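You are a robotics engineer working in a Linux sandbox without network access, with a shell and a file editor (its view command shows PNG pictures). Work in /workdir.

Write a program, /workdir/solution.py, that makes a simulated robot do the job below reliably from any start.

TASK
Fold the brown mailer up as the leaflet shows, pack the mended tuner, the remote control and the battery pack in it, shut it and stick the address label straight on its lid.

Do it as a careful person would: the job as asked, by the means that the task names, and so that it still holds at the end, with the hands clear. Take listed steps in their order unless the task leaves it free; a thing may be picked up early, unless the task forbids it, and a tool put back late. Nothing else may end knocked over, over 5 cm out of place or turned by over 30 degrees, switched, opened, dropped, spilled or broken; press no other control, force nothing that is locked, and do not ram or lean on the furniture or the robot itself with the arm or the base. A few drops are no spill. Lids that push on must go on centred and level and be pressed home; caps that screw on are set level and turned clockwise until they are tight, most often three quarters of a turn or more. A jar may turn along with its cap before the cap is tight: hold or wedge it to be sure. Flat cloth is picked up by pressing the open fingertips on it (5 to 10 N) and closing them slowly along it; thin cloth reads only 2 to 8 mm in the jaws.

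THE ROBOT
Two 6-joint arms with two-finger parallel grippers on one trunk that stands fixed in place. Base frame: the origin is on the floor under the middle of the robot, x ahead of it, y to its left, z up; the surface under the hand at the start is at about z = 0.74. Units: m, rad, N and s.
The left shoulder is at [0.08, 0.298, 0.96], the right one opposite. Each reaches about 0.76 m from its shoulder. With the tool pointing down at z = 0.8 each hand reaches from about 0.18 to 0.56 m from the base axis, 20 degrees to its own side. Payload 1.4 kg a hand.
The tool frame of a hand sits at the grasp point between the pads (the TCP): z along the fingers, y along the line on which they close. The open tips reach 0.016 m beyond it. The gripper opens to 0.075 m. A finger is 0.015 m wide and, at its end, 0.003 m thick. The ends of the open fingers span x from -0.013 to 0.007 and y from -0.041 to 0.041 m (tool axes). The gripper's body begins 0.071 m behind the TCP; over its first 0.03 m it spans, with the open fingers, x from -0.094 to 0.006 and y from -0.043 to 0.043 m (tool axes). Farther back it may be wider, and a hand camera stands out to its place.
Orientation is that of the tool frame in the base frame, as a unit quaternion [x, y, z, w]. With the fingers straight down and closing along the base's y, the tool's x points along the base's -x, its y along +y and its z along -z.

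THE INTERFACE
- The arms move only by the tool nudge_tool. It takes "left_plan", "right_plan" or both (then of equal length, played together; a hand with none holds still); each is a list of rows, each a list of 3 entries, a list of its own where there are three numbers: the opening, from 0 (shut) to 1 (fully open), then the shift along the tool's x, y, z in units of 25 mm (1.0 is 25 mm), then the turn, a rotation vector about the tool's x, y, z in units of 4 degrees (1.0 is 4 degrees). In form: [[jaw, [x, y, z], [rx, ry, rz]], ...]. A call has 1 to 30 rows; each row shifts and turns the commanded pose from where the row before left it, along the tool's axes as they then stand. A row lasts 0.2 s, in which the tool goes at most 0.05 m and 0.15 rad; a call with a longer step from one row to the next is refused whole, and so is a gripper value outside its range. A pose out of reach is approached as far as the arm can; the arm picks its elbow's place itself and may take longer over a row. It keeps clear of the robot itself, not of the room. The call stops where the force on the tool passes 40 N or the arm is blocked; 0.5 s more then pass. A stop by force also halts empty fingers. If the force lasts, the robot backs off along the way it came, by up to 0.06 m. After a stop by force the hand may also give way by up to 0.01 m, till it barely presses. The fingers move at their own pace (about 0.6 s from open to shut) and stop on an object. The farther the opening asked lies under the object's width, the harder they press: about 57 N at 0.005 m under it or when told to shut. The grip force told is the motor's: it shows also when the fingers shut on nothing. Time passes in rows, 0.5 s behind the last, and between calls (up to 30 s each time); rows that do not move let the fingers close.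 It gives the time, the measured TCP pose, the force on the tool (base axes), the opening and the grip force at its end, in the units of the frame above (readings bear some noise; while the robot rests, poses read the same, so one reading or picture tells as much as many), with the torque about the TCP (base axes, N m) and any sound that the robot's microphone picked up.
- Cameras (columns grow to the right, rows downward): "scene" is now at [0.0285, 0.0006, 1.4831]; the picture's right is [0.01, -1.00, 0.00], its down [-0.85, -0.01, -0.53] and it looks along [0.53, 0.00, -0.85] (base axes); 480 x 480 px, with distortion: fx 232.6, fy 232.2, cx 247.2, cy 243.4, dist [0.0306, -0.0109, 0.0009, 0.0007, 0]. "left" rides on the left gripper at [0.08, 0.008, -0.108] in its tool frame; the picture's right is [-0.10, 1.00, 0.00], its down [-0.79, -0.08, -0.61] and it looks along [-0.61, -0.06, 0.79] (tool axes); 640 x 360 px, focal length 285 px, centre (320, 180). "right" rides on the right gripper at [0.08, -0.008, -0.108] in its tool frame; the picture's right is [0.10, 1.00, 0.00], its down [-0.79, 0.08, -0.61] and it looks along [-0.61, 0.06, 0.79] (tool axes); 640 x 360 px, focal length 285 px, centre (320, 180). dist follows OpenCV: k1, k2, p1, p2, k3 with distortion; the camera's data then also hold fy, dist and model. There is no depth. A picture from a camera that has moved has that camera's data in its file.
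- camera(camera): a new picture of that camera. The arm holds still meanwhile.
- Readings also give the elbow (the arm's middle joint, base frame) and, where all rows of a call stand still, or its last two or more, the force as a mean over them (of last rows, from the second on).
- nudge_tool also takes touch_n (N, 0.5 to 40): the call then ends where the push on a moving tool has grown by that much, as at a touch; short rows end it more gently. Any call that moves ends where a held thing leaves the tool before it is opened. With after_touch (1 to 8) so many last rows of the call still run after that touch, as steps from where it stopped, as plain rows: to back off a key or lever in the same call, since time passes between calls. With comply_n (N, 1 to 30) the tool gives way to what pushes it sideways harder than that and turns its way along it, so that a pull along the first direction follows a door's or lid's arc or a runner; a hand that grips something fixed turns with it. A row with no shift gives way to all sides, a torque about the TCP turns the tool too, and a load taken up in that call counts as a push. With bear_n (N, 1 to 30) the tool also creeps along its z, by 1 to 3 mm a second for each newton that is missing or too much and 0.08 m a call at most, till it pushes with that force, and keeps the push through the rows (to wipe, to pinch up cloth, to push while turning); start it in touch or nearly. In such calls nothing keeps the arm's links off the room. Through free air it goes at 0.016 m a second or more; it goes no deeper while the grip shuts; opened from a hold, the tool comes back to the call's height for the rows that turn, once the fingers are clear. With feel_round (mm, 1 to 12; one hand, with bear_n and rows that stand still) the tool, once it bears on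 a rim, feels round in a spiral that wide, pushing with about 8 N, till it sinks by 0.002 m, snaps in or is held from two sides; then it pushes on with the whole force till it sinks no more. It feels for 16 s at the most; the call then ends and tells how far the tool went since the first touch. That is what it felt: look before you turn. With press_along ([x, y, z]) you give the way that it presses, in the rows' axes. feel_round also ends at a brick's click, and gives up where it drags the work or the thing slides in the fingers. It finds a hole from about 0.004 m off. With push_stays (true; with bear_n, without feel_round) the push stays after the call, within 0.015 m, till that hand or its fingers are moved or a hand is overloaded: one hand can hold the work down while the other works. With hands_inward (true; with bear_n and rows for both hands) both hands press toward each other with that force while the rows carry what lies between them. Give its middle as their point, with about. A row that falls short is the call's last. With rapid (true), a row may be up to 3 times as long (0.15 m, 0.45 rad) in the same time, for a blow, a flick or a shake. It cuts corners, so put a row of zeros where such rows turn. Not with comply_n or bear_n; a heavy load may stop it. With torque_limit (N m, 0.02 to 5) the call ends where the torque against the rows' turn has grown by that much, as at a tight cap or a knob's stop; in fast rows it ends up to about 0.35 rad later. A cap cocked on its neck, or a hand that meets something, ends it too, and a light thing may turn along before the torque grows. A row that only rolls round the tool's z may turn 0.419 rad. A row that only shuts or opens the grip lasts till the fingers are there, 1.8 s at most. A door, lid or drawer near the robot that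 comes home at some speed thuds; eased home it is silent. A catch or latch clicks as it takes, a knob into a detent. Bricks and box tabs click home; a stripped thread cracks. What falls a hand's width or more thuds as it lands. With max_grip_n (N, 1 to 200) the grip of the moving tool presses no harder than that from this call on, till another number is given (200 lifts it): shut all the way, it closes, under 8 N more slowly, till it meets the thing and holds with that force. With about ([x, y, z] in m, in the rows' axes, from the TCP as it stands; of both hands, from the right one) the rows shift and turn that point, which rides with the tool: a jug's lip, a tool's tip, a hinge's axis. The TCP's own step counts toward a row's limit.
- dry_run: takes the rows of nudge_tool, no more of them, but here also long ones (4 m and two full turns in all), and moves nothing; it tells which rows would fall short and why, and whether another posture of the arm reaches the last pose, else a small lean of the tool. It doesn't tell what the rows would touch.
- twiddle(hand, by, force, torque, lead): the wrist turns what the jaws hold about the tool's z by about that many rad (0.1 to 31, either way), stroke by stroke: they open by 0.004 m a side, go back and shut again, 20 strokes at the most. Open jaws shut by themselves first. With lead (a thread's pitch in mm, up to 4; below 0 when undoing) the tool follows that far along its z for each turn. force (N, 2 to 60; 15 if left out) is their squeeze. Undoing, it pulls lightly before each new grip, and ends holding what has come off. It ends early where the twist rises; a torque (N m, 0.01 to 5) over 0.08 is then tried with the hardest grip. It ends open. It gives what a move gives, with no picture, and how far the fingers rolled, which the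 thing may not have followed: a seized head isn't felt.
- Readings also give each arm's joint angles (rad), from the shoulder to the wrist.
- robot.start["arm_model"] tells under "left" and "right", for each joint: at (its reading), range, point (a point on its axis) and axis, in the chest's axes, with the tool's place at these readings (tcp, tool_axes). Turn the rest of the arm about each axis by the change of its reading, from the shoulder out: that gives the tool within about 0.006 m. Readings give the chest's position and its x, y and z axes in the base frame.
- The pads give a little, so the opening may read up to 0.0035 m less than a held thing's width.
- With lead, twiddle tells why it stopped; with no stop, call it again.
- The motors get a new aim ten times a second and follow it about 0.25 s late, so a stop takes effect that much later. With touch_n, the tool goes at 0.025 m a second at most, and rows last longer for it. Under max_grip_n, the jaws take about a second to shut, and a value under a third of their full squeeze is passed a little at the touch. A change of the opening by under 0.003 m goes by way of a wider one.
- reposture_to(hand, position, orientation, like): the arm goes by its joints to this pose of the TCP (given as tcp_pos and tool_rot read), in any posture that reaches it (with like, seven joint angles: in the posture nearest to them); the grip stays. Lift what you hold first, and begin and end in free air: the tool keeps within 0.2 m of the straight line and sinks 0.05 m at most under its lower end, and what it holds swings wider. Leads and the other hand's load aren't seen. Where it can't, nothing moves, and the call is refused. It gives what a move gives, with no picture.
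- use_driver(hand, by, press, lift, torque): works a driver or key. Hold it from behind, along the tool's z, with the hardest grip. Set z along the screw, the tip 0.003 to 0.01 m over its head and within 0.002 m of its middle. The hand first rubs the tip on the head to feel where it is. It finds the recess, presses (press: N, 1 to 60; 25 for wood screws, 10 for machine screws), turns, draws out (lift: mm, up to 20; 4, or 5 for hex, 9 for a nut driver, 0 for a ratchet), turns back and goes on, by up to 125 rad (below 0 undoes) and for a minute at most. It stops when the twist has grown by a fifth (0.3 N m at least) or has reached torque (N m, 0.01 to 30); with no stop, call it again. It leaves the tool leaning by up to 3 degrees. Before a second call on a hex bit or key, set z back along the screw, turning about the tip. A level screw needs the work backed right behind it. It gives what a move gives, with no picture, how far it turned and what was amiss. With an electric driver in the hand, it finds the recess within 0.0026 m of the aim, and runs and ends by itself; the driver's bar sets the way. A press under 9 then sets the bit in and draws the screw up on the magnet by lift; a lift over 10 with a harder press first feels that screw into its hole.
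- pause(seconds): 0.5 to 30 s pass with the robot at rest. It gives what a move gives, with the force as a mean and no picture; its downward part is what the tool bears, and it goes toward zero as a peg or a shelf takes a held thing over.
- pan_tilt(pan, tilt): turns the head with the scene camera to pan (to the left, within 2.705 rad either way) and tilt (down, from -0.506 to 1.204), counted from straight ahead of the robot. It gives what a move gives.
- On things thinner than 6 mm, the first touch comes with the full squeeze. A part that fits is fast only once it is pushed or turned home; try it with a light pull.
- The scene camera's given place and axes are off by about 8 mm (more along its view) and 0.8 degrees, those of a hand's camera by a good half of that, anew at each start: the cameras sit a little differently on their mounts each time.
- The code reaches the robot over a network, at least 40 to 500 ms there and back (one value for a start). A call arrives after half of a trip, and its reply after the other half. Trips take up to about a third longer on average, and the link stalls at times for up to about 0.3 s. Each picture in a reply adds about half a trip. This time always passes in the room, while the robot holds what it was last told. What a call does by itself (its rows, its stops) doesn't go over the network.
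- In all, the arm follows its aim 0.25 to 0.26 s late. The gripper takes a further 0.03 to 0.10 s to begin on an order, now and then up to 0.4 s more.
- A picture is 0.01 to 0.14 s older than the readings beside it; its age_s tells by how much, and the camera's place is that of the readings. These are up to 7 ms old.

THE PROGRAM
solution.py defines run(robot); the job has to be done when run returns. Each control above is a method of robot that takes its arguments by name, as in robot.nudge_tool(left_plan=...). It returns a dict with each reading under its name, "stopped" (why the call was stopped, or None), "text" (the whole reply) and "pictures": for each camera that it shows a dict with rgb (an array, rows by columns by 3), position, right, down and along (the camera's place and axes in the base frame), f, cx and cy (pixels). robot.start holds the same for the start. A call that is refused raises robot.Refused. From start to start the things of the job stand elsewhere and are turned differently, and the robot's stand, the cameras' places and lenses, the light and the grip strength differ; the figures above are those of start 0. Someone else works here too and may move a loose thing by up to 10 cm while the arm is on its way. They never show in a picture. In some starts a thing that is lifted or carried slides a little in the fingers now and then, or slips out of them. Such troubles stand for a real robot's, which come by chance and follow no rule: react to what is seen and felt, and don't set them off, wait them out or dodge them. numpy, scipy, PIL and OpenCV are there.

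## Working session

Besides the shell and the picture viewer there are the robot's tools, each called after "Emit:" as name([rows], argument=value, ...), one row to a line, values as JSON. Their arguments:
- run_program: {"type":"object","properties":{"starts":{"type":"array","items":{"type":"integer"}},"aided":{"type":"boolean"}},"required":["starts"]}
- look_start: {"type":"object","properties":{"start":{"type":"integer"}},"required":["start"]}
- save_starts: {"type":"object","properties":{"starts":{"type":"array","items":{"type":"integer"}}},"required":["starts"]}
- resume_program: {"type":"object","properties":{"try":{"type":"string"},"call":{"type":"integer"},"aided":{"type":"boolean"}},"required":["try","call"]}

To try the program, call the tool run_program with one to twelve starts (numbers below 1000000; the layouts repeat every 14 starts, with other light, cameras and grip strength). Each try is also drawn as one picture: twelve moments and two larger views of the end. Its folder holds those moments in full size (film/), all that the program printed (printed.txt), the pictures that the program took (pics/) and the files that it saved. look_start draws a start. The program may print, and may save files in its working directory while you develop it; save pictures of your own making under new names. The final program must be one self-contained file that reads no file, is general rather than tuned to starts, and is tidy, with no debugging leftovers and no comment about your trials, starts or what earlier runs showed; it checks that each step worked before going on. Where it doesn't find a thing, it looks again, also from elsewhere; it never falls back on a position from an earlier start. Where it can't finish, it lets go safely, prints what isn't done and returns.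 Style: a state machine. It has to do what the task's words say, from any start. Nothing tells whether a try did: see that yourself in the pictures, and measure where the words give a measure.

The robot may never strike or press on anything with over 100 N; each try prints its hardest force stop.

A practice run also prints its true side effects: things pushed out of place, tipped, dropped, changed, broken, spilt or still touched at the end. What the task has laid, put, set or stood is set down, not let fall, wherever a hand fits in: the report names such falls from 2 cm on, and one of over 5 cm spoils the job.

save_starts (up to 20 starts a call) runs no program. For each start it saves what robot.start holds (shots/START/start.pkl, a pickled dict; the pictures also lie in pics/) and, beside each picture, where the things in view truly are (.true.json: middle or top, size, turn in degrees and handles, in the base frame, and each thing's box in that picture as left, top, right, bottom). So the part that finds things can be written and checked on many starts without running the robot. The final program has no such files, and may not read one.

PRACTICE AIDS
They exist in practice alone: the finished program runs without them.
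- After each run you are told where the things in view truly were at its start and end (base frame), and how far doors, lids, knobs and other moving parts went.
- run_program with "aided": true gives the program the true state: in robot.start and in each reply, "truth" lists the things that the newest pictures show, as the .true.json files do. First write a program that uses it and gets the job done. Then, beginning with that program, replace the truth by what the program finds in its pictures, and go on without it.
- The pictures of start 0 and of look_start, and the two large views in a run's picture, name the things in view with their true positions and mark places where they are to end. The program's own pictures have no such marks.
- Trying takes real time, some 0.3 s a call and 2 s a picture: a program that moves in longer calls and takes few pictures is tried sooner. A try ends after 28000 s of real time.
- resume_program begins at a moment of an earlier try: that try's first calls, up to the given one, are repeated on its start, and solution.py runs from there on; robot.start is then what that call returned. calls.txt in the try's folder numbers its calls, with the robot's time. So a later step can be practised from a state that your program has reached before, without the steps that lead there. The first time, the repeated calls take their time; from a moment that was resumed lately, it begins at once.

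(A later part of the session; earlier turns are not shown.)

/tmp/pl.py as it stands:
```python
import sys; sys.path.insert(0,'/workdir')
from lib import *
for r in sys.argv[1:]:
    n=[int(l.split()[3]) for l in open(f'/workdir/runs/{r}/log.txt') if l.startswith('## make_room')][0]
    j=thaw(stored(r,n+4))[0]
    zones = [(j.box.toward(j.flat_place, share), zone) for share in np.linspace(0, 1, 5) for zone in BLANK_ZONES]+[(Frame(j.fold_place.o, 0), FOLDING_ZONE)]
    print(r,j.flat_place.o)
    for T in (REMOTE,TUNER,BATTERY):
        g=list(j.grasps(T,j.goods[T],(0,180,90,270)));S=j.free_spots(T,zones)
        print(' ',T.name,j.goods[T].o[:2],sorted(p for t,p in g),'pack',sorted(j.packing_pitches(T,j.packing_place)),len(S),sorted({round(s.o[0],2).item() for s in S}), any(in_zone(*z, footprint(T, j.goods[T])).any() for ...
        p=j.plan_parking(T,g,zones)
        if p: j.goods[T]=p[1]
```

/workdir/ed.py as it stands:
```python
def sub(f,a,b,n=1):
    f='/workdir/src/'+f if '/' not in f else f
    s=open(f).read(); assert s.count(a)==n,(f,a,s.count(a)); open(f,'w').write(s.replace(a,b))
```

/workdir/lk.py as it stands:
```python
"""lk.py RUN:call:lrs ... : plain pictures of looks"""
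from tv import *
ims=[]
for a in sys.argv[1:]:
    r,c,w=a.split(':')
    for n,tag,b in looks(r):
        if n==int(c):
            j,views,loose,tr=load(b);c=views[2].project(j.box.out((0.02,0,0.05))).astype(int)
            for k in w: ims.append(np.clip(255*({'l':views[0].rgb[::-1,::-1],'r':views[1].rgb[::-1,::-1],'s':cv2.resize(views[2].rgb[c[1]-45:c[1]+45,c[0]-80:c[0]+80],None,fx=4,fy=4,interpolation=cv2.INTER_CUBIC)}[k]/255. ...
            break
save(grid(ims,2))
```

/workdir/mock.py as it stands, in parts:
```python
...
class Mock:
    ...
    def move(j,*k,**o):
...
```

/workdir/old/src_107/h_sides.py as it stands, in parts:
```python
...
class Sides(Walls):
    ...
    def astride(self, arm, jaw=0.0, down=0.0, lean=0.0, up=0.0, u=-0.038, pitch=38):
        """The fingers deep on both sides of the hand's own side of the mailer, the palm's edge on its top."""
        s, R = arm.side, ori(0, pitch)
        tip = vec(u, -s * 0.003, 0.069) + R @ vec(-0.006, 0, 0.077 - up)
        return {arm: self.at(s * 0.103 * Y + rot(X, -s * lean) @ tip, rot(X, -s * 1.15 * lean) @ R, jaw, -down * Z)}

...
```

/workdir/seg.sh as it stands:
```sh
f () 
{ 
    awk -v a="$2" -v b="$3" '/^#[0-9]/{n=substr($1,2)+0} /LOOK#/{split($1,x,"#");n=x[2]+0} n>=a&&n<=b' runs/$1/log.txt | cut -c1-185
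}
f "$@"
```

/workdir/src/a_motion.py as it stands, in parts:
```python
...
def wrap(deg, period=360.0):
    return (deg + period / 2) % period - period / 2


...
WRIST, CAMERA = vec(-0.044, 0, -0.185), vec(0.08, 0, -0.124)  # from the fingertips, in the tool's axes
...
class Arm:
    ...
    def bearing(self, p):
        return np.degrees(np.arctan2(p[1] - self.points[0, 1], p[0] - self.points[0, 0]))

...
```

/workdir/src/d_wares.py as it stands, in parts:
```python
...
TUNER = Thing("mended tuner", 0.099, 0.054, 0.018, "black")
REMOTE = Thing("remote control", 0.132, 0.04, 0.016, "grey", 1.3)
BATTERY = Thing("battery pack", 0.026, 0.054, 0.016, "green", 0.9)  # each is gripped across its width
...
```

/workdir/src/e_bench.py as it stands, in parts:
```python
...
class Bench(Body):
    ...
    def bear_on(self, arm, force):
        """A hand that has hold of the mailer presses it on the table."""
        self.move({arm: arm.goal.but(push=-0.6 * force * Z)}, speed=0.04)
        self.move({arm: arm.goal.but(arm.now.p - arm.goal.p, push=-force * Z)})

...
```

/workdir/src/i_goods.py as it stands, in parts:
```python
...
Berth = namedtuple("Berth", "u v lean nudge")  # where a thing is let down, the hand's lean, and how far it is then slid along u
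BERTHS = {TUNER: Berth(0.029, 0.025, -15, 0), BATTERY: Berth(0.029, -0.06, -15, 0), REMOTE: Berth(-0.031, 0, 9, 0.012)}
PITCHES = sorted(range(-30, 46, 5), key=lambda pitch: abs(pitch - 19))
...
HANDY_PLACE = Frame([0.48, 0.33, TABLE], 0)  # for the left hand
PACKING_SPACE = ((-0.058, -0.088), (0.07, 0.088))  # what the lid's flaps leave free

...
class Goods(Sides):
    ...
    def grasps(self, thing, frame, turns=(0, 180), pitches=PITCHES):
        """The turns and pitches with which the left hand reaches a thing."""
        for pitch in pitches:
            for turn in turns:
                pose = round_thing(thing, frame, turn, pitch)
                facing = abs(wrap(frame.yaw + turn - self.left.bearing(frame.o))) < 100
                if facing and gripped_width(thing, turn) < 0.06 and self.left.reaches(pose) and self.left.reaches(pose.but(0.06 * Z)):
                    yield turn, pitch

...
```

```bash
cd /workdir && python3 - <<'E'
from ed import sub
sub('i_goods.py','{TUNER: Berth(0.029, 0.025, -15, 0), BATTERY: Berth(0.029, -0.06, -15, 0), REMOTE: Berth(-0.031, 0, 9, 0.012)}','{TUNER: Berth(0.029, 0.028, -15, 0), BATTERY: Berth(0.029, -0.053, -15, 0), REMOTE: Berth(-0.031, 0.011, 9, 0.012)}')
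sub('i_goods.py','((-0.058, -0.088), (0.07, 0.088))','((-0.058, -0.08), (0.07, 0.09))')
E
cat src/h_sides.py; bash seg.sh 108_start57 225 280 | cut -c1-170; grep -n -i -B4 -A3 "stop" runs/108_start87/log.txt | cut -c1-170 | head -50
```

```text
# ---------------------------------------------------------------- the ears and the side walls

THREE_CARDS = (0.007, 0.0115)
EAR_GAP = 0.0095  # an opening in which two ears can slide
EAR_PUSH = {  # where an ear is pushed, and the fingers' lean and pitch by the ear's angle
    "front": (-0.104, {-10: (46, 24), 60: (56, 22), 120: (62, 12), 165: (66, 3)}),
    "back": (0.095, {-10: (46, 15), 30: (56, 15), 90: (63, 20), 135: (67, 26), 165: (67, 31)})}


def sideways(s, lean, pitch):
    """Fingers pitched forward and leaned so that they point in from the side s."""
    return rot(X, -s * lean) @ ori(0, pitch)


def rolled(s, outer, over):
    """The folds of a side whose top and inner wall together have come over by an angle."""
    return {("outer", s): outer, ("top", s): min(over, 95), ("inner", s): max(over - 95, 0)}


class Sides(Walls):
    @property
    def rolling_hand(self):
        """The hand whose side is the next to be finished, if any."""
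        return next((arm for arm in self.both if ("outer", arm.side) not in self.fast), None)

    def beside(self, arm, u, v, z, lean, pitch, jaw=0.0, push=(0, 0, 0)):
        return {arm: self.at((u, arm.side * v, z), sideways(arm.side, lean, pitch), jaw, push)}

    def astride(self, arm, jaw=0.0, down=0.0, lean=0.0, up=0.0, u=-0.038, pitch=38):
        """The fingers deep on both sides of the hand's own side of the mailer, the palm's edge on its top."""
        s, R = arm.side, ori(0, pitch)
        tip = vec(u, -s * 0.003, 0.069) + R @ vec(-0.006, 0, 0.077 - up)
        return {arm: self.at(s * 0.103 * Y + rot(X, -s * lean) @ tip, rot(X, -s * 1.15 * lean) @ R, jaw, -down * Z)}

    def by_wall(self, arm, jaw=0.0, down=0.0, lean=0.0, up=0.0):
        """A pinch on the middle of the hand's own finished side wall."""
        s = arm.side
        return {arm: self.at(vec(0.01, s * 0.104, up) + rot(X, -s * lean) @ vec(0, -s * 0.0045, 0.028), rot(X, -s * 1.1 * lean) @ ori(0, 38), jaw, -down * Z)}

    def on_ear(self, arm, wall, deg, load=1.0, radius=0.041):
        s, (u, leans) = arm.side, EAR_PUSH[wall]
        turn, shift = placement((wall + " ear", s), {wall: self.folds[wall], (wall + " ear", s): deg})
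        R = sideways(s, *[np.interp(deg, list(leans), column) for column in zip(*leans.values())])
        return {arm: self.at(turn @ vec(u, s * (0.1005 + radius), -0.005) + shift, R, 0.0, load * crease_moment(deg, 0.067) / radius * turn[:, 2])}

    def fold_ear(self, arm, wall, to=174):
        """An ear is folded in; it springs back by about half."""
        ear, rest = (wall + " ear", arm.side), 0.53 * (to - 8)
        for _ in range(2):
            now = self.folds[ear]
            if now > rest - 10:
                return
            self.move(self.beside(arm, 0.0, 0.18, 0.07, 50, 15), self.on_ear(arm, wall, now - 15, 0, 0.08), self.on_ear(arm, wall, now - 30, 0, 0.075), speed=0.15)
            self.locate("back")
            self.move(self.on_ear(arm, wall, now - 30, 0))
            self.move(*[self.on_ear(arm, wall, deg) for deg in np.linspace(now, to, 9)], speed=0.07)
            self.move(*[self.on_ear(arm, wall, deg, load) for deg, load in zip(np.linspace(to, rest - 35, 6), (0.8, 0.6, 0.3, 0, 0, 0))])
            self.folds[ear] = rest
            self.locate(ear)
        require(self.folds[ear] > rest - 18, "an ear does not stay folded")

    def hold_right_ears(self):
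        """The right hand folds its ears in and takes both between its fingers, which holds the two walls up."""
        left, right = self.both
        self.fold_ear(right, "front")
        self.fold_ear(right, "back", 130)
        self.move(self.beside(right, -0.005, 0.17, 0.08, 45, 25), self.beside(right, -0.01, 0.13, 0.105, 10, 35, 0.07), self.beside(right, -0.01, 0.112, 0.105, 0, 38, 0.07))
        self.locate("back")
        self.move(self.beside(right, 0.03, 0.11, 0.036, 0, 50, 0.07), speed=0.08)
        self.move(self.beside(right, 0.032, 0.1, 0.032, 0, 50, EAR_GAP), rest=3, speed=0.012)
        self.move(self.astride(right, EAR_GAP, pitch=52), self.astride(right, EAR_GAP, 6, pitch=54), speed=0.025)
        self.move({left: left.goal.but(jaw=0.04)}, rest=4, max_grip_n=200)
        self.move({left: left.goal.but(self.box.R @ vec(0, 0.03, 0.06))})
        return "square_back_wall"

    def square_back_wall(self):
        """The left hand pulls the wall upright by the lid's wing, the right one clamps its ears, and the lid is bent back out of the sides' way."""
        left, right = self.both

        def round_wing(back, jaw, out=0.0, wing=20, u=0.192):
            return {left: self.by_wing(left, back, self.folds["lid"], wing, 18, jaw, out=out, u=u)}

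        def push_lid_back(by, u):
            self.move({left: left.goal.but(by * self.box.R[:, 0])}, speed=0.06)
            self.move(round_wing(89, 0.06, 0.012, u=u), round_wing(89, 0.06, 0.055, u=u),
                      {left: self.at((0.0, 0.19, 0.15 if self.side_is_up(left) else 0.11), ori(-70, 50, -30))}, speed=0.15)
            self.locate("back")

        self.move({left: self.at((-0.02, 0.17, 0.14), ori(-70, 45), 0.06)}, round_wing(self.folds["back"], 0.06, 0.055), speed=0.15)
        self.locate("front", "back")
        require(self.folds["front"] > 78, "the front wall fell back")
        self.move(round_wing(self.folds["back"], 0.06, 0.045), round_wing(self.folds["back"], 0.06, wing=12), speed=0.08)
        self.move(round_wing(84, 0.006, wing=0), {**round_wing(92, 0.006, wing=0), **self.astride(right, EAR_GAP, 8)}, speed=0.04, rest=2)
        self.folds["back"] = 89
        self.locate("back")
        if self.folds["back"] < 86.5:
            self.move({left: left.goal.but(-min(0.012, 0.12 * cosd(self.folds["back"])) * self.box.R[:, 0])}, speed=0.04)
        self.grip([right], 0.0)
        require(holds(right, ONE_CARD), "the ears are not between the fingers")
        self.move({**self.astride(right, down=9), **round_wing(89, 0.06, 0.012)}, rest=3)
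        push_lid_back(0.055, 0.192)
        for by in (0.06, 0.075):
            if self.folds["back"] + self.folds["lid"] > 88:
                self.move(round_wing(89, 0.06, 0.055, u=0.222), speed=0.15)
                self.move(round_wing(89, 0.06, 0.008, u=0.222), speed=0.08)
                push_lid_back(by, 0.222)
        if self.box.o[0] - 0.0035 * self.box.yaw < 0.412:  # the left arm would be cramped
            self.slide([right], self.side_place, 3)
            self.locate()
        self.move(self.astride(right, down=9), speed=0.04)
        self.match_mailer({"front": 45, "back": 12}, [self.folds])
        require(min(self.folds["front"], self.folds["back"]) > 80, "the ears do not hold the walls up")
        return "raise_side"

    def raise_side(self):
        """With the ears in, the holding hand tips the mailer so that the other one gets under the side, and raises it."""
        arm = self.rolling_hand
        s = arm.side

        def hold(lean):
            return self.astride(self.right, down=9, lean=lean) if arm is self.left else self.by_wall(self.left, down=4 if lean else 12, lean=lean)

        def on_outer(deg, lean, radius, load=1.0):
            turn, shift = placement(("outer", s), {("outer", s): deg})
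            return {arm: self.at(turn @ vec(-0.01, s * (0.103 + radius), -0.004) + shift, sideways(s, lean, 22), 0.0, load * 0.14 / radius * turn[:, 2])}

        if self.side_is_up(arm):
            self.move(self.beside(arm, 0.02, 0.26, 0.15, 35, 20), self.beside(arm, 0.0, 0.24, 0.06, 60, 22), on_outer(28, 65, 0.075, 0))
            self.move(on_outer(55, 70, 0.06, 0), speed=0.06)
            self.folds["outer", s] = 54
            return "roll_side"
        self.fold_ear(arm, "front")
        self.fold_ear(arm, "back")
        self.move(self.beside(arm, 0.0, 0.18, 0.085, 45, 20))
        for lean in (14, 17):
            self.move(self.beside(arm, 0.03, 0.268, 0.1, 28, 20))
            self.locate()
            self.move(hold(lean), speed=0.05)
            self.move(self.beside(arm, 0.03, 0.268, 0.05, 28, 20), self.beside(arm, 0.02, 0.225, 0.048, 40, 22), speed=0.06)
            self.move({**hold(10), **self.beside(arm, 0.0, 0.185, 0.042, 58, 22)}, {**hold(0), **on_outer(42, 68, 0.065)}, speed=0.05)
            self.folds["outer", s] = 38
            self.locate(("outer", s))
            if self.side_is_up(arm):
                break
            self.move(self.beside(arm, 0.03, 0.268, 0.06, 40, 20))
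        require(self.side_is_up(arm), "the finger did not get under the side")
        self.move(on_outer(58, 68, 0.06), on_outer(75, 70, 0.056), on_outer(88, 70, 0.056), speed=0.05)
        require(np.linalg.norm(arm.now.p - arm.goal.p) < 0.03, "the side does not come up")
        self.move(on_outer(55, 70, 0.06, 0), speed=0.06)
        self.folds["outer", s] = 54
        return "roll_side"

    def roll_side(self):
        """One finger leads the inner wall over and down; the other one backs the outer wall, and the two close on them."""
        arm, self.clicks = self.rolling_hand, 0
        s = arm.side

        def lead(outer, over, radius, lean, force):
            turn, shift = placement(("inner", s), rolled(s, outer, over))
            return {arm: self.at(turn @ vec(-0.016, s * (0.1833 + radius), -0.002) + shift, sideways(s, lean, 24), 0.06, force * turn[:, 2], -s)}

        def span(over, below, radius):
            inside = folded(("inner", s), rolled(s, 90, over), (-0.01, s * (0.1833 + radius), -CARD / 2))
            outside = folded(("outer", s), rolled(s, 90, over), (-0.01, s * (0.1766 - below), 0))
            gap = outside - inside
            lean = np.degrees(np.arctan2(-gap[2], s * gap[1]))
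            return {arm: self.at((inside + outside) / 2, sideways(s, lean, 22), np.linalg.norm(gap), -2 * Z)}

        self.move(lead(52, 0, 0.035, 72, 0), speed=0.06, rest=2)
        self.locate(("outer", s))
        self.move(lead(70, 0, 0.036, 72, 1), lead(90, 0, 0.036, 72, 2), lead(90, 35, 0.038, 68, 3), lead(90, 70, 0.042, 45, 3), speed=0.05)
        self.folds.update({("outer", s): 90, ("top", s): 60, ("inner", s): max(12, self.folds["inner", s])})
        self.locate(("top", s))
        self.move(span(95, 0.022, 0.045), span(120, 0.026, 0.048), speed=0.04, max_grip_n=40)
        self.move(span(150, 0.035, 0.048), span(180, 0.045, 0.045), speed=0.04)
        self.grip([arm], 0.0, 40)
        require(holds(arm, THREE_CARDS), "the inner wall did not come down against the ears")
        self.folds.update({("top", s): 90, ("inner", s): 90})
        return "latch_side"

    def retake_side(self):
        self.take_wall(self.rolling_hand)
        return "latch_side"

    def latch_side(self):
        """The palm presses the rolled side down till its tabs click into the floor, at last with the other hand off, so that the walls can settle."""
        arm = self.rolling_hand

        def clicks_under(force):
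            self.move(self.astride(arm, 0.013, force, u=-0.028), speed=0.04)
            self.grip([arm], 0.0, 40)
            self.grip([arm], 0.013, rest=4)
            return self.clicks >= 2

        self.grip([arm], 0.011)
        self.locate()
        self.move(self.astride(arm, 0.011, up=0.02, u=-0.028), speed=0.05)
        self.move(self.astride(arm, 0.011, u=-0.028), self.astride(arm, 0.011, 6, u=-0.028), speed=0.025)
        latched = any(clicks_under(force) for force in (11, 14))
        self.leave_wall(self.other(arm))
        require(latched or any(clicks_under(force) for force in (14, 17, 20, 22, 22)), "the side's tabs did not click home")
        clicks_under(19)
        self.move(self.astride(arm, 0.013, u=-0.028, up=0.004), speed=0.05)
        self.leave_wall(arm)
        return "finish_side"

    def finish_side(self):
        arm = self.rolling_hand
        self.fast |= {"front": 85} | {(name, arm.side): 90 for name in ("front ear", "back ear", "outer", "top", "inner")}
        return "change_sides" if arm is self.left else "turn_tray"

    def change_sides(self):
        """The left hand holds the mailer by its finished side."""
        left = self.left
        self.take_wall(left)
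        self.move(self.by_wall(left, up=0.002))
        self.slide([left], self.second_place)
        self.move(self.by_wall(left, down=12))
        self.locate(("front ear", -1), ("back ear", -1))
        return "raise_side"

    def take_wall(self, arm):
        def above(share):
            return {arm: self.by_wall(arm, 0.045)[arm].but(share * self.box.R @ vec(-0.02, 0, 0.075))}

        self.move(above(1), speed=0.18)
        self.locate()
        self.move(above(0.8), self.by_wall(arm, 0.03), speed=0.08)
        self.grip([arm], 0.0)
        require(holds(arm, THREE_CARDS), "the side wall is not between the fingers")

    def leave_wall(self, arm):
        self.let_go([arm], 0.04)
        self.move({arm: arm.goal.but(self.box.R @ vec(-0.025, 0, 0.085))}, speed=0.08)
   LOOK#228 hold_right_ears+6 q0.36 0.3s mv(1,-3,1) err(5,-1,1.2) B=69/64 rw=-5/-0
#229 hold_right_ears+7: (438,25)y-1  | re(-5,1,-6)F(-1,1,2)
#230 hold_right_ears+8: (438,25)y-1 rfe=89 rbe=82 | re(-2,-3,-4)F(-2,-3,2)w9.0
#231 hold_right_ears+9: (438,25)y-1  | re(4,0,1)F(2,0,9)w9.0
#232 hold_right_ears+10: (431,29)y2 B=62 rfe=86 rbe=78 | le(0,1,1)F(0,-1,-2)
#233 hold_right_ears+11: (431,29)y2 Lid=-4 | le(-2,2,0)F(-1,0,-2)
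## square_back_wall call 233 t 395 15:56:59
#234 square_back_wall+13: (431,29)y2  | le(-4,3,-1)F(-5,-2,1)
   LOOK#238 square_back_wall+14 q0.38 0.6s mv(-10,6,2) err(2,1,0.2) F=89/91 B=63/62
#239 square_back_wall+16: (431,29)y2  | le(-3,1,-4)F(-5,-1,1)
#240 square_back_wall+17: (424,32)y5 B=81 rfe=89 rbe=81 lw=2 | le(0,6,-5)F(5,2,-1)w5.4 re(2,1,-1)F(2,-1,11)w9.0
   LOOK#244 square_back_wall+19 q0.43 0.3s mv(-10,5,3) err(-1,3,0.1) B=81/81 Lid=-1/3 lw=-4/2
#245 square_back_wall+21: (424,32)y5 B=86 Lid=3 | le(0,5,-3)F(1,0,-2)w5.4
#246 square_back_wall+22: (425,29)y4 rfe=93 rbe=92 | re(1,5,-1)F(-2,-1,13)w2.6
#247 square_back_wall+24: (417,30)y6 t1 B=87 | le(-5,1,-3)F(4,0,-2) re(2,0,1)F(4,2,7)w2.6
#248 push_lid_back+1: (418,29)y5 t1 Lid=-6 rfe=92 lw=-12 | le(-9,-1,-5)F(-4,-2,0)
#249 push_lid_back+2: (417,29)y6 t1 lw=-3 | le(-2,1,1)F(-2,0,0)
   LOOK#253 push_lid_back+4 q0.41 0.4s mv(-3,-6,1) err(3,-0,0.4) B=88/87
#254 square_back_wall+28: (416,29)y6 t1  | le(-3,2,-3)F(3,0,-1)
#255 square_back_wall+29: (415,28)y5 lw=-19 | le(12,12,5)F(-2,4,1)
#256 push_lid_back+1: (415,28)y5 lw=-7 | le(-3,2,-3)F(-5,-1,0)
#257 push_lid_back+2: (414,28)y5 lw=2 | le(-2,1,-1)F(-3,1,0)
   LOOK#261 push_lid_back+4 q0.46 0.3s mv(-4,0,-0) err(2,1,1.1) B=88/87 lw=-3/2
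#262 square_back_wall+28: (414,28)y5  | le(-2,0,-1)F(3,0,0)
#263 square_back_wall+29: (414,28)y5  | le(-3,1,-3)F(0,2,2)
#264 push_lid_back+1: (414,28)y5 rfe=90 lw=-12 | le(-8,-2,-5)F(-6,0,0)
#265 push_lid_back+2: (414,28)y5 lw=0 | le(-3,0,0)F(-3,-1,0)
   LOOK#269 push_lid_back+4 q0.46 0.4s mv(-0,-0,-0) err(2,1,0.7) B=87/87
#270 slide+8: (422,29)y3 B=86 rfe=99 rbe=96 | re(-6,5,1)F(-6,-4,10)w2.6
   LOOK#274 square_back_wall+33 q0.42 0.4s mv(-18,1,7) err(-0,-0,1.2) 
#275 square_back_wall+34: (409,29)y6 t2 rfe=94 rbe=93 | re(-2,7,2)F(4,3,9)w2.6
   LOOK#279 square_back_wall+35 q0.38 0.6s mv(-6,-4,3) err(7,-5,0.3) F=68 B=88/86
square_back_wall: the ears do not hold the walls up
## FAILED square_back_wall
## release call 282 t 462 15:59:25
38-   FIND batter left m1.50 [275. 145.] 35.0 err(-3,2,-2.0) z0.748 t0
39-#60 pick_up+7: (349,-102)y-15  | le(8,5,-4)F(-1,-1,2)
40-   !! left hand out of reach, approached as far as the arm can: row 2 (row 2: the arm would meet the robot's body; short by 0.003 m and 0.0 rad)
41-#62 pick_up+8: (349,-102)y-15  | le(11,4,11)F(0,0,0)
42:   !! left hand out of reach, approached as far as the arm can: row 1 (row 1: the arm would meet the robot's body; short by 0.012 m and 0.017 rad) | stopped in row 2 (
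43-   !! left hand out of reach, approached as far as the arm can: row 3 (row 3: the arm would meet the robot's body; short by 0.005 m and 0.017 rad)
44-#67 pick_up+9: (349,-102)y-15  | le(13,3,11)F(0,0,4)
45-   !! left hand out of reach, approached as far as the arm can: row 1 (row 1: the arm would meet the robot's body; short by 0.01 m and 0.017 rad)
--
134-#173 raise_front_wall+19: (446,-41)y-14 t3  | le(-2,0,-3)F(3,-2,0)
135-   LOOK#177 raise_front_wall+20 q0.39 0.6s mv(6,3,-1) err(2,-2,-0.6) F=-2/0 B=80/79
136-#178 raise_front_wall+24: (444,-17)y-11 t18 B=73 rfe=1 | re(-1,2,0)F(-5,-3,-1)w2.0
137-#179 raise_front_wall+25: (445,-18)y-11 t19 B=70 Lid=-2 lfe=1 lo=2 | le(-1,1,-3)F(0,1,2)
138:   !! stopped in row 7 (left hand): the held thing left the tool; the commanded pose is now the measured one
139-#183 raise_front_wall+26: (472,-24)y-9 t20 F=14 B=77 Lid=-11 ro=-0 rw=5 | le(8,1,7)F(0,1,3)
140-#184 raise_front_wall+27: (459,-41)y-19 t5 F=36 Lid=-4 ro=1 rw=-5 | le(9,-4,13)F(0,-2,-3)w2.6 re(2,-4,-8)F(3,0,5)w2.3
141-#185 raise_front_wall+28: (460,-41)y-19 t5 F=38 | le(9,-4,12)F(-2,-1,-2)w2.6
--
213-## latch_side call 310 t 427 15:59:01
214-#311 latch_side+10: (441,-50)y2 lt=70 li=104 | le(0,-1,11)F(0,1,0)w12.9
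215-   LOOK#315 latch_side+11 q0.50 0.3s mv(-1,0,0) err(-1,-0,0.4) 
216-#316 latch_side+12: (442,-50)y2 lt=69 li=106 | le(-11,1,10)F(-4,0,7)w12.2
217:   !! stopped in row 7 (left hand): the held thing left the tool; the commanded pose is now the measured one
218-#320 latch_side+13: (444,-51)y1 li=109 | le(-9,-1,4)F(-3,0,15)w10.9
219-#321 clicks_under+1: (444,-51)y1  | le(-10,-2,2)F(-3,0,22)w13.5
220-#322 clicks_under+2: (444,-51)y1 lt=71 | le(-10,0,2)F(-2,0,22)w8.6
--
273-## latch_side call 399 t 537 16:03:04
274-#400 latch_side+10: (418,45)y0 ri=108 | re(-2,1,7)F(1,2,3)w12.2
275-   LOOK#404 latch_side+11 q0.43 0.4s mv(0,-1,-0) err(-1,0,-0.7) 
276-#405 latch_side+12: (420,45)y1 ri=112 | re(-9,0,4)F(-4,-2,9)w9.6
277:   !! stopped in row 1 (right hand): the held thing left the tool; the commanded pose is now the measured one
278-#409 latch_side+13: (423,43)y2 ri=109 | re(-12,2,7)F(-6,-1,21)w11.6
279-#410 clicks_under+1: (423,43)y2 rt=70 ri=108 | re(-13,3,5)F(-6,0,26)w12.5
280-#411 clicks_under+2: (423,43)y2 ri=109 | re(-13,1,5)F(-7,-2,25)w8.6
```

```bash
cd /workdir && sed -n 30,62p runs/108_start87/log.txt | cut -c1-330; echo; bash seg.sh 108_start57 505 540 | cut -c1-170; python3 lk.py 108_start57:279:lrs; sed -n 95,215p src/a_motion.py
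```

```text
#52 carry+1: (349,-102)y-15  | le(-5,-1,-8)F(5,1,-2)
#53 carry+1: (349,-102)y-15  | le(-5,-1,-6)F(0,1,1)
#54 set_down+4: (349,-102)y-15  | le(-3,0,-4)F(2,0,2)
#55 set_down+5: (349,-102)y-15  | le(-3,1,-4)F(4,0,-2)
#56 set_down+7: (349,-102)y-15  | le(1,2,0)F(0,1,-2)
## make_room call 56 t 94 15:48:26
PLAN battery pack [0.28 0.14] 40 (0, 15) -> [0.6  0.27] -3 2s
#57 pick_up+3: (349,-102)y-15  | le(-2,6,-2)F(2,0,0)
   FIND batter left m1.50 [275. 145.] 35.0 err(-3,2,-2.0) z0.748 t0
#60 pick_up+7: (349,-102)y-15  | le(8,5,-4)F(-1,-1,2)
   !! left hand out of reach, approached as far as the arm can: row 2 (row 2: the arm would meet the robot's body; short by 0.003 m and 0.0 rad)
#62 pick_up+8: (349,-102)y-15  | le(11,4,11)F(0,0,0)
   !! left hand out of reach, approached as far as the arm can: row 1 (row 1: the arm would meet the robot's body; short by 0.012 m and 0.017 rad) | stopped in row 2 (left hand): the force on the tool passed its limit at 40 N (the readings are from after the stop); the commanded pose is now the measured one
   !! left hand out of reach, approached as far as the arm can: row 3 (row 3: the arm would meet the robot's body; short by 0.005 m and 0.017 rad)
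#67 pick_up+9: (349,-102)y-15  | le(13,3,11)F(0,0,4)
   !! left hand out of reach, approached as far as the arm can: row 1 (row 1: the arm would meet the robot's body; short by 0.01 m and 0.017 rad)
#69 pick_up+14: (349,-102)y-15  | le(14,4,11)F(-1,0,4)
   !! left hand out of reach, approached as far as the arm can: row 1 (row 1: the arm would meet the robot's body; short by 0.01 m and 0.017 rad)
#71 let_up+1: (349,-102)y-15  | le(13,4,-50)F(0,0,4)
#72 seek_again+1: (349,-102)y-15  | le(0,-1,-2)F(-2,-2,-2)
   FIND batter scene m1.77 [302. 110.] 35.0 err(0,1,2.0) z0.748 t0
## make_room call 74 t 115 15:48:53
PLAN battery pack [0.3  0.11] 35 (0, 20) -> [0.61 0.27] -3 1s
#75 pick_up+3: (349,-102)y-15  | le(8,-4,-1)F(-3,2,1)
   FIND batter left m1.50 [301. 109.] 31.5 err(-1,0,-1.5) z0.748 t0
#78 pick_up+7: (349,-102)y-15  | le(-4,2,-5)F(0,-1,2)
#79 pick_up+8: (349,-102)y-15  | le(-4,2,-4)F(0,0,6)
#80 pick_up+9: (349,-102)y-15  | le(0,1,-1)F(0,0,1)
#81 carry+1: (349,-102)y-15  | le(0,0,-1)F(0,2,-2)
#82 carry+1: (349,-102)y-15  | le(-2,2,-2)F(-6,-2,0)
#83 carry+1: (349,-102)y-15  | le(-7,0,-8)F(-2,0,2)
#84 set_down+4: (349,-102)y-15  | le(-4,2,-2)F(1,0,3)
#85 set_down+5: (349,-102)y-15  | le(-2,0,-3)F(-8,-2,1)

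   LOOK#508 fold_ear+13 q0.37 0.5s mv(-0,-1,1) err(-1,0,1.1) rbe=93/91
#509 raise_side+19: (425,106)y1  | re(-3,0,-1)F(3,2,-2)
#510 raise_side+21: (425,106)y1 Lid=0 | re(-3,0,-3)F(2,1,-3)
   LOOK#514 raise_side+22 q0.40 0.3s mv(6,0,-1) err(5,1,-0.1) 
#515 raise_side+23: (418,113)y1 t14 lbe=90 | le(-14,3,-10)F(3,-2,0)w8.6
#516 raise_side+24: (419,113)y1 t14  | re(-2,-3,-3)F(1,-1,2)
#517 raise_side+25: (419,115)y0 rfe=78 ro=36 rt=2 ri=2 | le(-16,9,-13)F(-3,5,12)w9.0 re(5,-4,7)F(1,-6,4)
   LOOK#521 raise_side+27 q0.47 0.5s mv(-13,9,0) err(-2,1,1.0) ro=38/36
#522 raise_side+32: (419,115)y0 rfe=89 ro=88 rt=-0 ri=-0 | re(0,0,1)F(-1,-3,-2)
#523 raise_side+34: (419,115)y0 ro=49 | re(-4,0,-6)F(1,0,2)
## roll_side call 523 t 841 16:13:23
#524 roll_side+16: (419,115)y0 ro=52 | re(-3,1,-3)F(0,2,-4)
   LOOK#528 roll_side+17 q0.47 0.5s mv(-1,-3,-0) err(-4,-1,0.9) ro=55/53
#529 roll_side+18: (419,115)y0 ro=90 rt=69 ri=12 | re(1,-7,-6)F(0,-4,-1)
   LOOK#533 roll_side+20 q0.42 0.5s mv(2,3,0) err(-1,2,1.0) rt=66/69
#534 roll_side+21: (419,115)y0 rt=92 ri=32 | re(-1,0,-1)F(-4,-4,3)
   !! right hand out of reach, approached as far as the arm can: row 4 (row 4: the arm would meet the other arm; short by 0.004 m and 0.052 rad)
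#536 roll_side+22: (419,115)y0 ri=60 | re(-2,9,12)F(1,0,0)
#537 roll_side+23: (419,115)y0 rfe=91 rt=70 ri=103 | re(-1,2,9)F(-1,0,6)w13.1
roll_side: the inner wall did not come down against the ears
## FAILED roll_side
## release call 542 t 864 16:14:32
LIMIT_MARGIN = 0.10
MOST_STRAIN = vec(0.093, 0.27)  # m, rad; a hand that trails its aim by much more counts as blocked
WRIST, CAMERA = vec(-0.044, 0, -0.185), vec(0.08, 0, -0.124)  # from the fingertips, in the tool's axes
FINGER = (((0.007, 0), (-0.007, 0), (-0.04, 0.037), (-0.06, 0.051), (-0.06, 0.085), (0.007, 0.085)),  # x and depth behind the tip
          ((-0.06, 0.051), (-0.094, 0.062), (-0.094, 0.085), (-0.06, 0.085)))


def off_beam(p, R):
    """The nearest place ahead of p at which a hand's camera and wrist clear the beam that carries the arms."""
    needs = [0.15 + np.sqrt(radius ** 2 - max(0, z - 0.89) ** 2) - x
             for (x, _, z), radius in ((p + R @ CAMERA, 0.043), (p + R @ WRIST, 0.062)) if z < 0.89 + radius]
    return p + max([0, *needs]) * X


class Pose:
    """Where the fingertips are to be, the opening, and the force that they are to exert."""

    def __init__(self, p, R, jaw=0.0, push=(0, 0, 0)):
        self.p, self.R, self.jaw, self.push = np.array(p, float), R, jaw, np.array(push, float)

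    def but(self, by=(0, 0, 0), jaw=None, push=(0, 0, 0)):
        return Pose(self.p + by, self.R, self.jaw if jaw is None else jaw, push)

    def toward(self, other, s):
        return Pose(self.p + s * (other.p - self.p), self.R @ expm(s * logm(self.R.T @ other.R)),
                    self.jaw + s * (other.jaw - self.jaw), self.push + s * (other.push - self.push))


class Arm:
    def __init__(self, start, hand):
        model, chest = start["arm_model"][hand], np.array(start["chest position"])
        self.hand = hand
        self.side = 1 if hand == "left" else -1
        self.q0 = np.array(model["at"])[JOINTS]
        self.limits = np.array(model["range"])[JOINTS] + [LIMIT_MARGIN, -LIMIT_MARGIN]
        self.limits[2, 0] = 0.42  # the elbow stays bent
        self.points = np.array(model["point"])[JOINTS] + chest
        self.axes = np.array([unit(model["axis"][j]) for j in JOINTS])
        self.R0 = Rotation.from_matrix(np.array(model["tool_axes"]).T).as_matrix()
        self.p0 = np.array(model["tcp"]) + chest + self.R0 @ TIP
        self.read(start)
        self.sent, self.aim_known = Pose(self.p0 - self.R0 @ TIP, self.R0, self.width), True
        self.way = np.zeros(6)
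        self.set_errors(ERROR_GUESS)
        self.miss = 0.0
        self.q_goal = self.drawn = self.q.copy()
        self.goal = Pose(*self.true_fk(self.q)[:2], self.width)

    def read(self, reply):
        self.q = np.array(reply[self.hand + "_joint angles"])[JOINTS]
        self.width = reply[self.hand + "_gripper_width"]
        self.force = np.array(reply[self.hand + "_ft_force"])

    def aim_is_reading(self, reply):
        self.sent = Pose(reply[self.hand + "_tcp_pos"], Rotation.from_quat(reply[self.hand + "_tool_rot"]).as_matrix(), self.sent.jaw)
        self.aim_known = False

    def chain(self, q):
        """Fingertip place and tool axes, and a point and the direction of each joint's axis."""
        R, t = np.eye(3), np.zeros(3)
        points, axes = np.zeros((6, 3)), np.zeros((6, 3))
        for i in range(6):
            points[i], axes[i] = R @ self.points[i] + t, R @ self.axes[i]
            R = R @ expm(self.axes[i] * (q[i] - self.q0[i]))
            t = points[i] - R @ self.points[i]
        return R @ self.p0 + t, R @ self.R0, points, axes

    def fk(self, q):
        """Fingertip place, tool axes and Jacobian as the robot itself reckons them."""
        p, R, points, axes = self.chain(q)
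        a, r = axes.T, (p - points).T
        return p, R, np.concatenate([a[[1, 2, 0]] * r[[2, 0, 1]] - a[[2, 0, 1]] * r[[1, 2, 0]], a])

    def set_errors(self, errors):
        self.errors, self.offset, self.mount = errors, errors[:6], errors[9:]
        self.shift = errors[6:9] + self.fk(MIDDLE_POSTURE)[0] - self.fk(MIDDLE_POSTURE + self.offset)[0]

    def true_fk(self, q):
        p, R, J = self.fk(q + self.offset)
        return p + self.shift, R, J

    def solve(self, p, R, q=None):
        """Joint readings that bring the fingertips to a pose, and by how much they miss it."""
        q = (self.q_goal if q is None else q).copy()
        weight = vec(1, 1, 1, 0.1, 0.1, 0.1)
        for _ in range(60):
            pc, Rc, J = self.true_fk(q)
            e = weight * np.r_[p - pc, logm(R @ Rc.T)]
            J = weight[:, None] * J
            dq = np.linalg.solve(J.T @ J + 2e-5 * np.eye(6), J.T @ e)
            stuck = ((q <= self.limits[:, 0]) & (dq < 0)) | ((q >= self.limits[:, 1]) & (dq > 0))
            if stuck.any():
                J[:, stuck] = 0
                dq = np.linalg.solve(J.T @ J + 2e-5 * np.eye(6), J.T @ e)
            if np.abs(dq).max() < 1e-4:
                break
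            q = np.clip(q + dq * min(1.0, 0.3 / np.abs(dq).max()), *self.limits.T)
        return q, np.linalg.norm(e)

    def reaches(self, pose):
        """Whether the hand can take a pose with the elbow well bent, clear of the beam that carries the arms."""
        if (pose.p + pose.R @ WRIST)[0] < 0.215 or (pose.p + pose.R @ CAMERA)[0] < 0.19:
            return False
        q, miss = self.solve(pose.p, pose.R, self.facing(pose.p))
        return miss < 0.001 and q[2] > 0.6

    def by_joints(self, pose):
        """A way to a pose on which the joints turn evenly, so that it stays within reach, and the hand does not sink."""
        last, lowest = self.solve(pose.p, pose.R, self.facing(pose.p))[0], min(self.goal.p[2], pose.p[2])
        way = [Pose(*self.true_fk(q)[:2], pose.jaw) for q in np.linspace(self.q_goal, last, 12)]
        return [step.but(max(0, lowest - step.p[2]) * Z) for step in way]

    def facing(self, p):
        """The middle posture, turned toward a point."""
        return MIDDLE_POSTURE + np.radians([self.bearing(p), 0, 0, 0, 0, 0])

    def bearing(self, p):
        return np.degrees(np.arctan2(p[1] - self.points[0, 1], p[0] - self.points[0, 0]))

    def friction(self, q):
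        """How far each joint trails its aim (rad); the shoulder's share grows with its load."""
```

View /workdir/v/a.png

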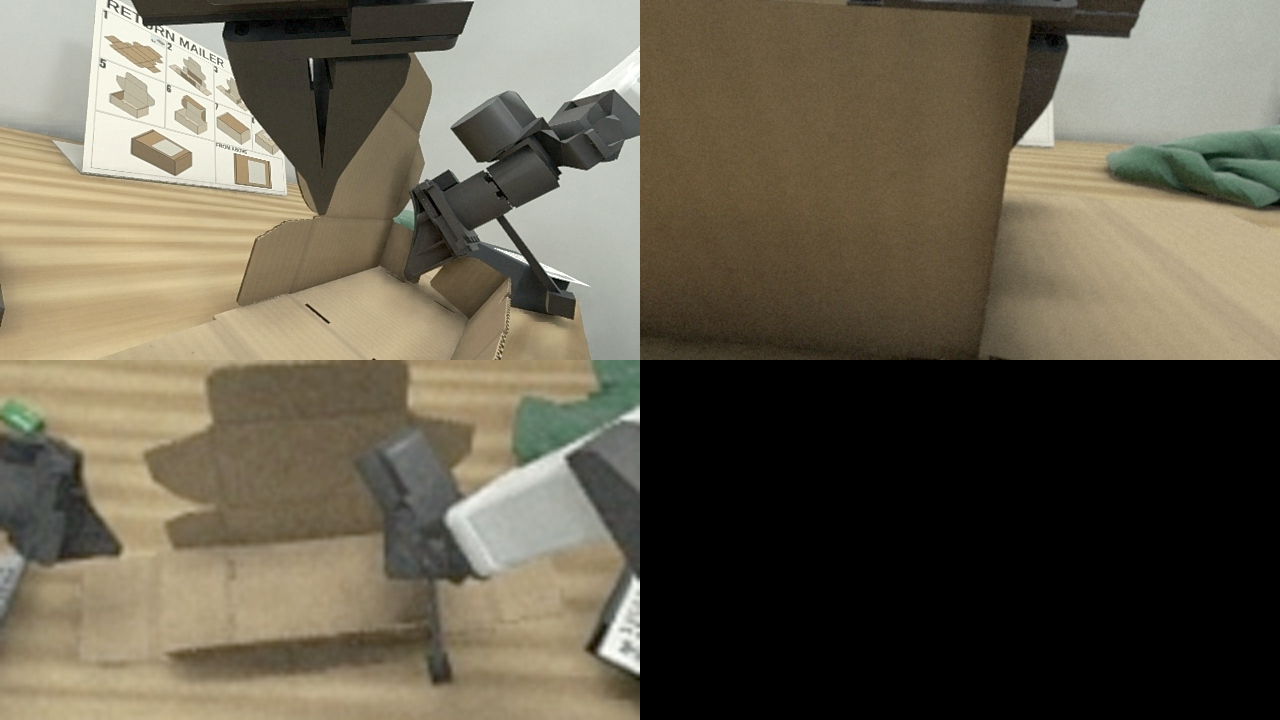

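```bash
cd /workdir && for r in runs/10[568]_*; do awk -v r=$(basename $r) '/robot.s body|other arm/{f=1; w=($0~/body/)?"body":"other"; match($0,/short by [0-9.]+ m and [0-9.]+/); s=substr($0,RSTART+9,RLENGTH-9)} /^#[0-9]/{if(f){print r,$1,$2,w,s; f=0}}' $r/log.txt; done | awk '{k=$3" "$4; a[k]=a[k]" "substr($1,1,3)"/"substr($1,10)":"$5} END{for(k in a)print k,a[k]}' | sort | cut -c1-260; grep -c "passed its limit" runs/10[568]_*/log.txt | grep -v ":0"; cat pl.py; cat src/k_label.py
```

```text
let_up+1: body  108/87:0.01
peel_label+10: body  105/69:0.004 105/69:0.005
pick_up+14: body  108/87:0.01
pick_up+8: body  106/73:0.004 108/87:0.003
pick_up+9: body  106/73:0.011 108/87:0.005
release+14: other  106/64:0.008
roll_side+22: other  106/57:0.004 108/57:0.004 108/88:0.003
runs/106_start71/log.txt:1
runs/106_start77/log.txt:2
runs/108_start87/log.txt:1
"""pl.py RUNDIR.. : replays the planning of make_room and pack from the surveyed state"""
from lib import *
import lib,re
lib.print=lambda *a:None
for run in sys.argv[1:]:
    c=int(re.search(r'## make_room call (\d+)',open(f'runs/{run}/log.txt').read())[1]); j,tr,_=thaw(stored(run,c+1)); out=[]
    def pick_up(t,turn,pitch): out.append(f'{t.name[:3]}({j.goods[t].o[0]:.2f},{j.goods[t].o[1]:.2f})p{pitch}'); return True
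    j.pick_up=pick_up; j.set_down=lambda pose,*a:out.append('>(%.2f,%.2f) '%tuple(pose.p[:2]))
    for _ in range(8):
        if j.make_room()!='make_room': break
    out.append('| '); j.box=j.packing_place
    for t in list(j.goods):
        for k in range(4):
            g=next(j.grasps(t,j.goods[t],pitches=list(j.packing_pitches(t,j.box))),None)
            if g: out.append(f'{t.name[:3]}:p{g[1]} '); break
            if not j.move_aside(t,[(j.box,TRAY_ZONE)]):
                def shove(pose,by): out.append(f'{t.name[:3]}:DRAG{np.degrees(np.arccos(-pose.R[2,2])):.0f} '); j.goods[t]=Frame(j.goods[t].o+0.9*by,j.goods[t].yaw)
                j.shove=shove; j.seek_again=lambda t:None
                try: j.draw_near(t)
                except Failed as e: out.append(str(e))
        del j.goods[t]
    sys.stdout.write(f"{run} L{int(run.split('start')[1])%14} {''.join(out)}\n"); sys.stdout.flush()


# ---------------------------------------------------------------- the address label

FEEDER_TOP = TABLE + 0.075
LABEL_BEND = -0.0167  # from the label's middle to where it bends when its lip is lifted
LAID_PART = Thing("laid part of the label", 0.066, 0.1, 0.0, "white")
LABEL_PLACE = vec(0.002, -0.02, LID_TOP)
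SCOOP = ((18, 0.027), (30, 0.027), (45, 0.029), (65, 0.032))  # the lip's angle, and the finger's distance from the bend


def by_lip(label, hand, deg, slope, jaw=0.0, by=(0, 0, 0), radius=0.032):
    """The lower finger under a corner of a label's lip, which is lifted by deg; hand is 1 for the left corner and -1 for the right one."""
    R = label.R @ rot(Y, slope) @ ori(0, 90, 90 * hand)
    pad = vec(LABEL_BEND - radius * cosd(deg), 0.04 * hand, radius * sind(deg)) + jaw / 2 * vec(sind(slope), 0, cosd(slope))
    return Pose(label.out(pad + by) + 0.014 * R[:, 2], R, jaw)


class Label(Lid):
    peeled_from = None  # the label's frame on the feeder, while the right hand should be holding it
    label_corner, label_is_laid, label_is_straight = 1, False, False

    def turn_parcel(self):
        self.drag(self.labelling_place, 0.0, 0.07, LID_TOP)
        self.park()
        return "press_label" if self.label_is_laid else "peel_label"

    def on_feeder(self, view, near):
        """The label's frame, its lip toward -u, or None if the feeder does not hold it."""
        frame, match = find_thing(view, LABEL, near, 0.12, 45)
        if match < LABEL.sure:
            return None
        strip, black = np.mgrid[0.058:0.085:5j, -0.04:0.04:9j, 0:1].T[0], colour_layers(view)["black"]
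        ways = [Frame(frame.o, wrap(frame.yaw + turn)) for turn in (0, 90, 180, 270) if abs(wrap(frame.yaw + turn)) < 75]
        return max(ways, key=lambda way: view.warp(way.out(strip), black).mean())

    def view_feeder(self, near):
        self.move({self.right: self.viewpoint(self.right, near.o + 0.04 * X, 0, -20, 0, 0.24)}, speed=0.18)
        return self.on_feeder(self.look(self.right), near)

    def peel_label(self):
        """The right hand scoops up a corner of the label's lip, pinches it and pulls, rolling a little so that it peels from that corner."""
        right = self.right
        label = self.view_feeder(self.seek(LABEL, right, FEEDER_TOP))
        require(label, "the label is not on its feeder")
        farther = 1 if label.yaw < 0 else -1
        pinch = by_lip(label, farther, 70, 70)
        hand = self.label_corner = farther if right.solve(pinch.p, pinch.R, right.facing(pinch.p))[1] < 0.001 else -farther
        slope = np.interp(by_lip(label, hand, 0, 90).p[0], (0.22, 0.25), (82, 70))  # steeper beside the beam
        self.move({right: by_lip(label, hand, 10, slope, 0.04, (-0.01, 0, 0.05))}, speed=0.18, max_grip_n=200)
        self.move(*[{right: by_lip(label, hand, 10, slope, 0.04, (-0.014, 0, z))} for z in (0.025, 0.005)], speed=0.05)
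        self.move(*[{right: by_lip(label, hand, deg, slope, 0.04, radius=radius)} for deg, radius in SCOOP], speed=0.03)
        self.move({right: by_lip(label, hand, slope, slope)}, speed=0.02, rest=3)
        self.peeled_from = label
        self.move({right: by_lip(label, hand, 78, 78).but(push=4 * Z)}, speed=0.04)
        taut = right.now
        for rolls in ((1, 2, 3, 4, 5), (5, 7, 9), (9, 12), (12, 16)):
            for roll in rolls:
                pull = np.interp(roll, (1, 5, 16), (6, 10, 14))
                self.move({right: Pose(taut.p, rot(label.R[:, 0], hand * roll) @ taut.R, 0.0, label.R @ vec(-0.2 * pull, 0.5 * roll * hand, pull))}, speed=0.04)
            self.move({right: taut.but(0.02 * Z)}, speed=0.04)
            if right.now.p[2] > taut.p[2] + 0.009:
                self.move({right: taut.but(0.1 * Z)})
                return "lay_label"
        self.peeled_from = None
        raise Failed("the label does not come off its feeder")

    def check_feeder(self):
        """The fingers cannot feel the label, so the head looks whether it has left the feeder."""
        if find_thing(self.look(), LABEL, self.peeled_from, 0.04, 30)[1] < 1:
            return "lay_label"
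        self.peeled_from = None
        return "peel_label"

    def on_label(self, u, v, z=0.0, jaw=0.0):
        return self.at(LABEL_PLACE + [u, v, z], ori(-75, 40), jaw)

    def lay_label(self):
        """The label is laid on the lid far edge first, square with the mailer, and pressed on by the left hand."""
        left, right = self.both

        def held(x, z):
            return {right: by_lip(aim, self.label_corner, 45, 45, by=(x, 0, z))}

        self.move({left: self.on_label(0.025, 0.07, 0.06, JAW_MAX)}, speed=0.2)
        self.locate()
        aim = Frame(self.box.out(LABEL_PLACE), self.box.yaw)
        self.move(held(0.0, 0.13), held(0.02, 0.08))
        self.move(*[held(x, z) for x, z in ((0.032, 0.056), (0.026, 0.046), (0.012, 0.032), (0.003, 0.016), (0, 0.003))], speed=0.03)
        match = find_thing(self.look(left), LAID_PART, Frame(aim.out(-LABEL_BEND * X), aim.yaw), 0.03, 20)[1]
        require(match > 0.7 or self.visits["check_feeder"], "the label is not in the fingers")
        self.move({left: self.on_label(0.02, 0, 0.03)})
        self.peeled_from, self.label_is_laid = None, True
        self.hold_down(left, self.on_label(0.02, 0), 5)
        self.move({right: by_lip(aim, self.label_corner, 45, 45, 0.012, (0, 0, 0.004))}, speed=0.03, rest=3)
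        self.move({right: by_lip(aim, self.label_corner, 42, 45, 0.012, radius=0.064)}, speed=0.03)
        self.move({right: by_lip(aim, self.label_corner, 60, 55, 0.012, radius=0.104)})
        self.let_up(left)
        self.move({right: right.goal.but(vec(0, -0.1, 0.02))}, {right: self.parked(right)}, speed=0.2)
        return "press_label"

    def label_on_lid(self):
        """The label's frame on the lid as the left hand sees it, or None."""
        place = Frame(self.box.out(LABEL_PLACE), self.box.yaw)
        self.move({self.left: self.viewpoint(self.left, place.out((0, -0.04, 0)), -15, -10, 0, 0.24)})
        self.locate()
        frame, match = find_thing(self.look(self.left), LABEL, place, 0.06, 45)
        return frame if match > 1.1 else None

    def press_label(self):
        left, label = self.left, self.label_on_lid()
        require(label, "the label is not on the lid")
        for u, v in np.mgrid[0.033:-0.033:3j, -0.033:0.033:3j].reshape(2, -1).T:
            dab = Pose(label.out((u, v, 0)), self.box.R @ ori(-75, 35))
            self.move({left: dab.but(0.015 * Z)}, rest=0)
            self.move({left: dab}, {left: dab.but(push=-4 * Z)}, speed=0.03)
            self.move({left: dab}, {left: dab.but(0.015 * Z)}, rest=0)
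        label = self.label_on_lid()
        require(label, "the label did not stay on the lid")
        self.label_is_straight = abs(wrap(label.yaw - self.box.yaw, 90)) < 5
        self.park()
        return "done"
```

```bash
cd /workdir && R="106_start70 108_start57 108_start86 108_start87 108_start88 108_start75 108_start76 108_start77 108_start64 108_start79 108_start80 106_start81 106_start68 108_start83"; (python3 pl.py $R > /tmp/pl0.txt 2>&1 &); sleep 4; python3 - <<'E'
from ed import sub
sub('i_goods.py','''                facing = abs(wrap(frame.yaw + turn - self.left.bearing(frame.o))) < 100
''','''                facing = abs(wrap(frame.yaw + turn - self.left.bearing(frame.o))) < 100 and (pose.p + pose.R @ CAMERA)[0] > 0.215
''')
sub('h_sides.py','''        self.move(self.astride(right, down=9), speed=0.04)
        self.match_mailer''','''        self.bear_on(right, 9)
        self.match_mailer''')
E
time python3 pl.py $R > /tmp/pl1.txt 2>&1; paste -d'\n' /tmp/pl0.txt /tmp/pl1.txt
```

```text
Traceback (most recent call last):
Traceback (most recent call last):
  File "/workdir/pl.py", line 10, in <module>
  File "/workdir/pl.py", line 10, in <module>
    if j.make_room()!='make_room': break
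  File "src", line 1816, in make_room
  File "src", line 1816, in make_room
  File "src", line 1816, in <genexpr>
  File "src", line 1816, in <genexpr>
KeyError: Thing(name='remote control', length=0.132, width=0.04, height=0.016, colour='grey', sure=1.3)
KeyError: Thing(name='remote control', length=0.132, width=0.04, height=0.016, colour='grey', sure=1.3)
real	0m1.116s
user	0m0.618s
sys	0m0.201s
```

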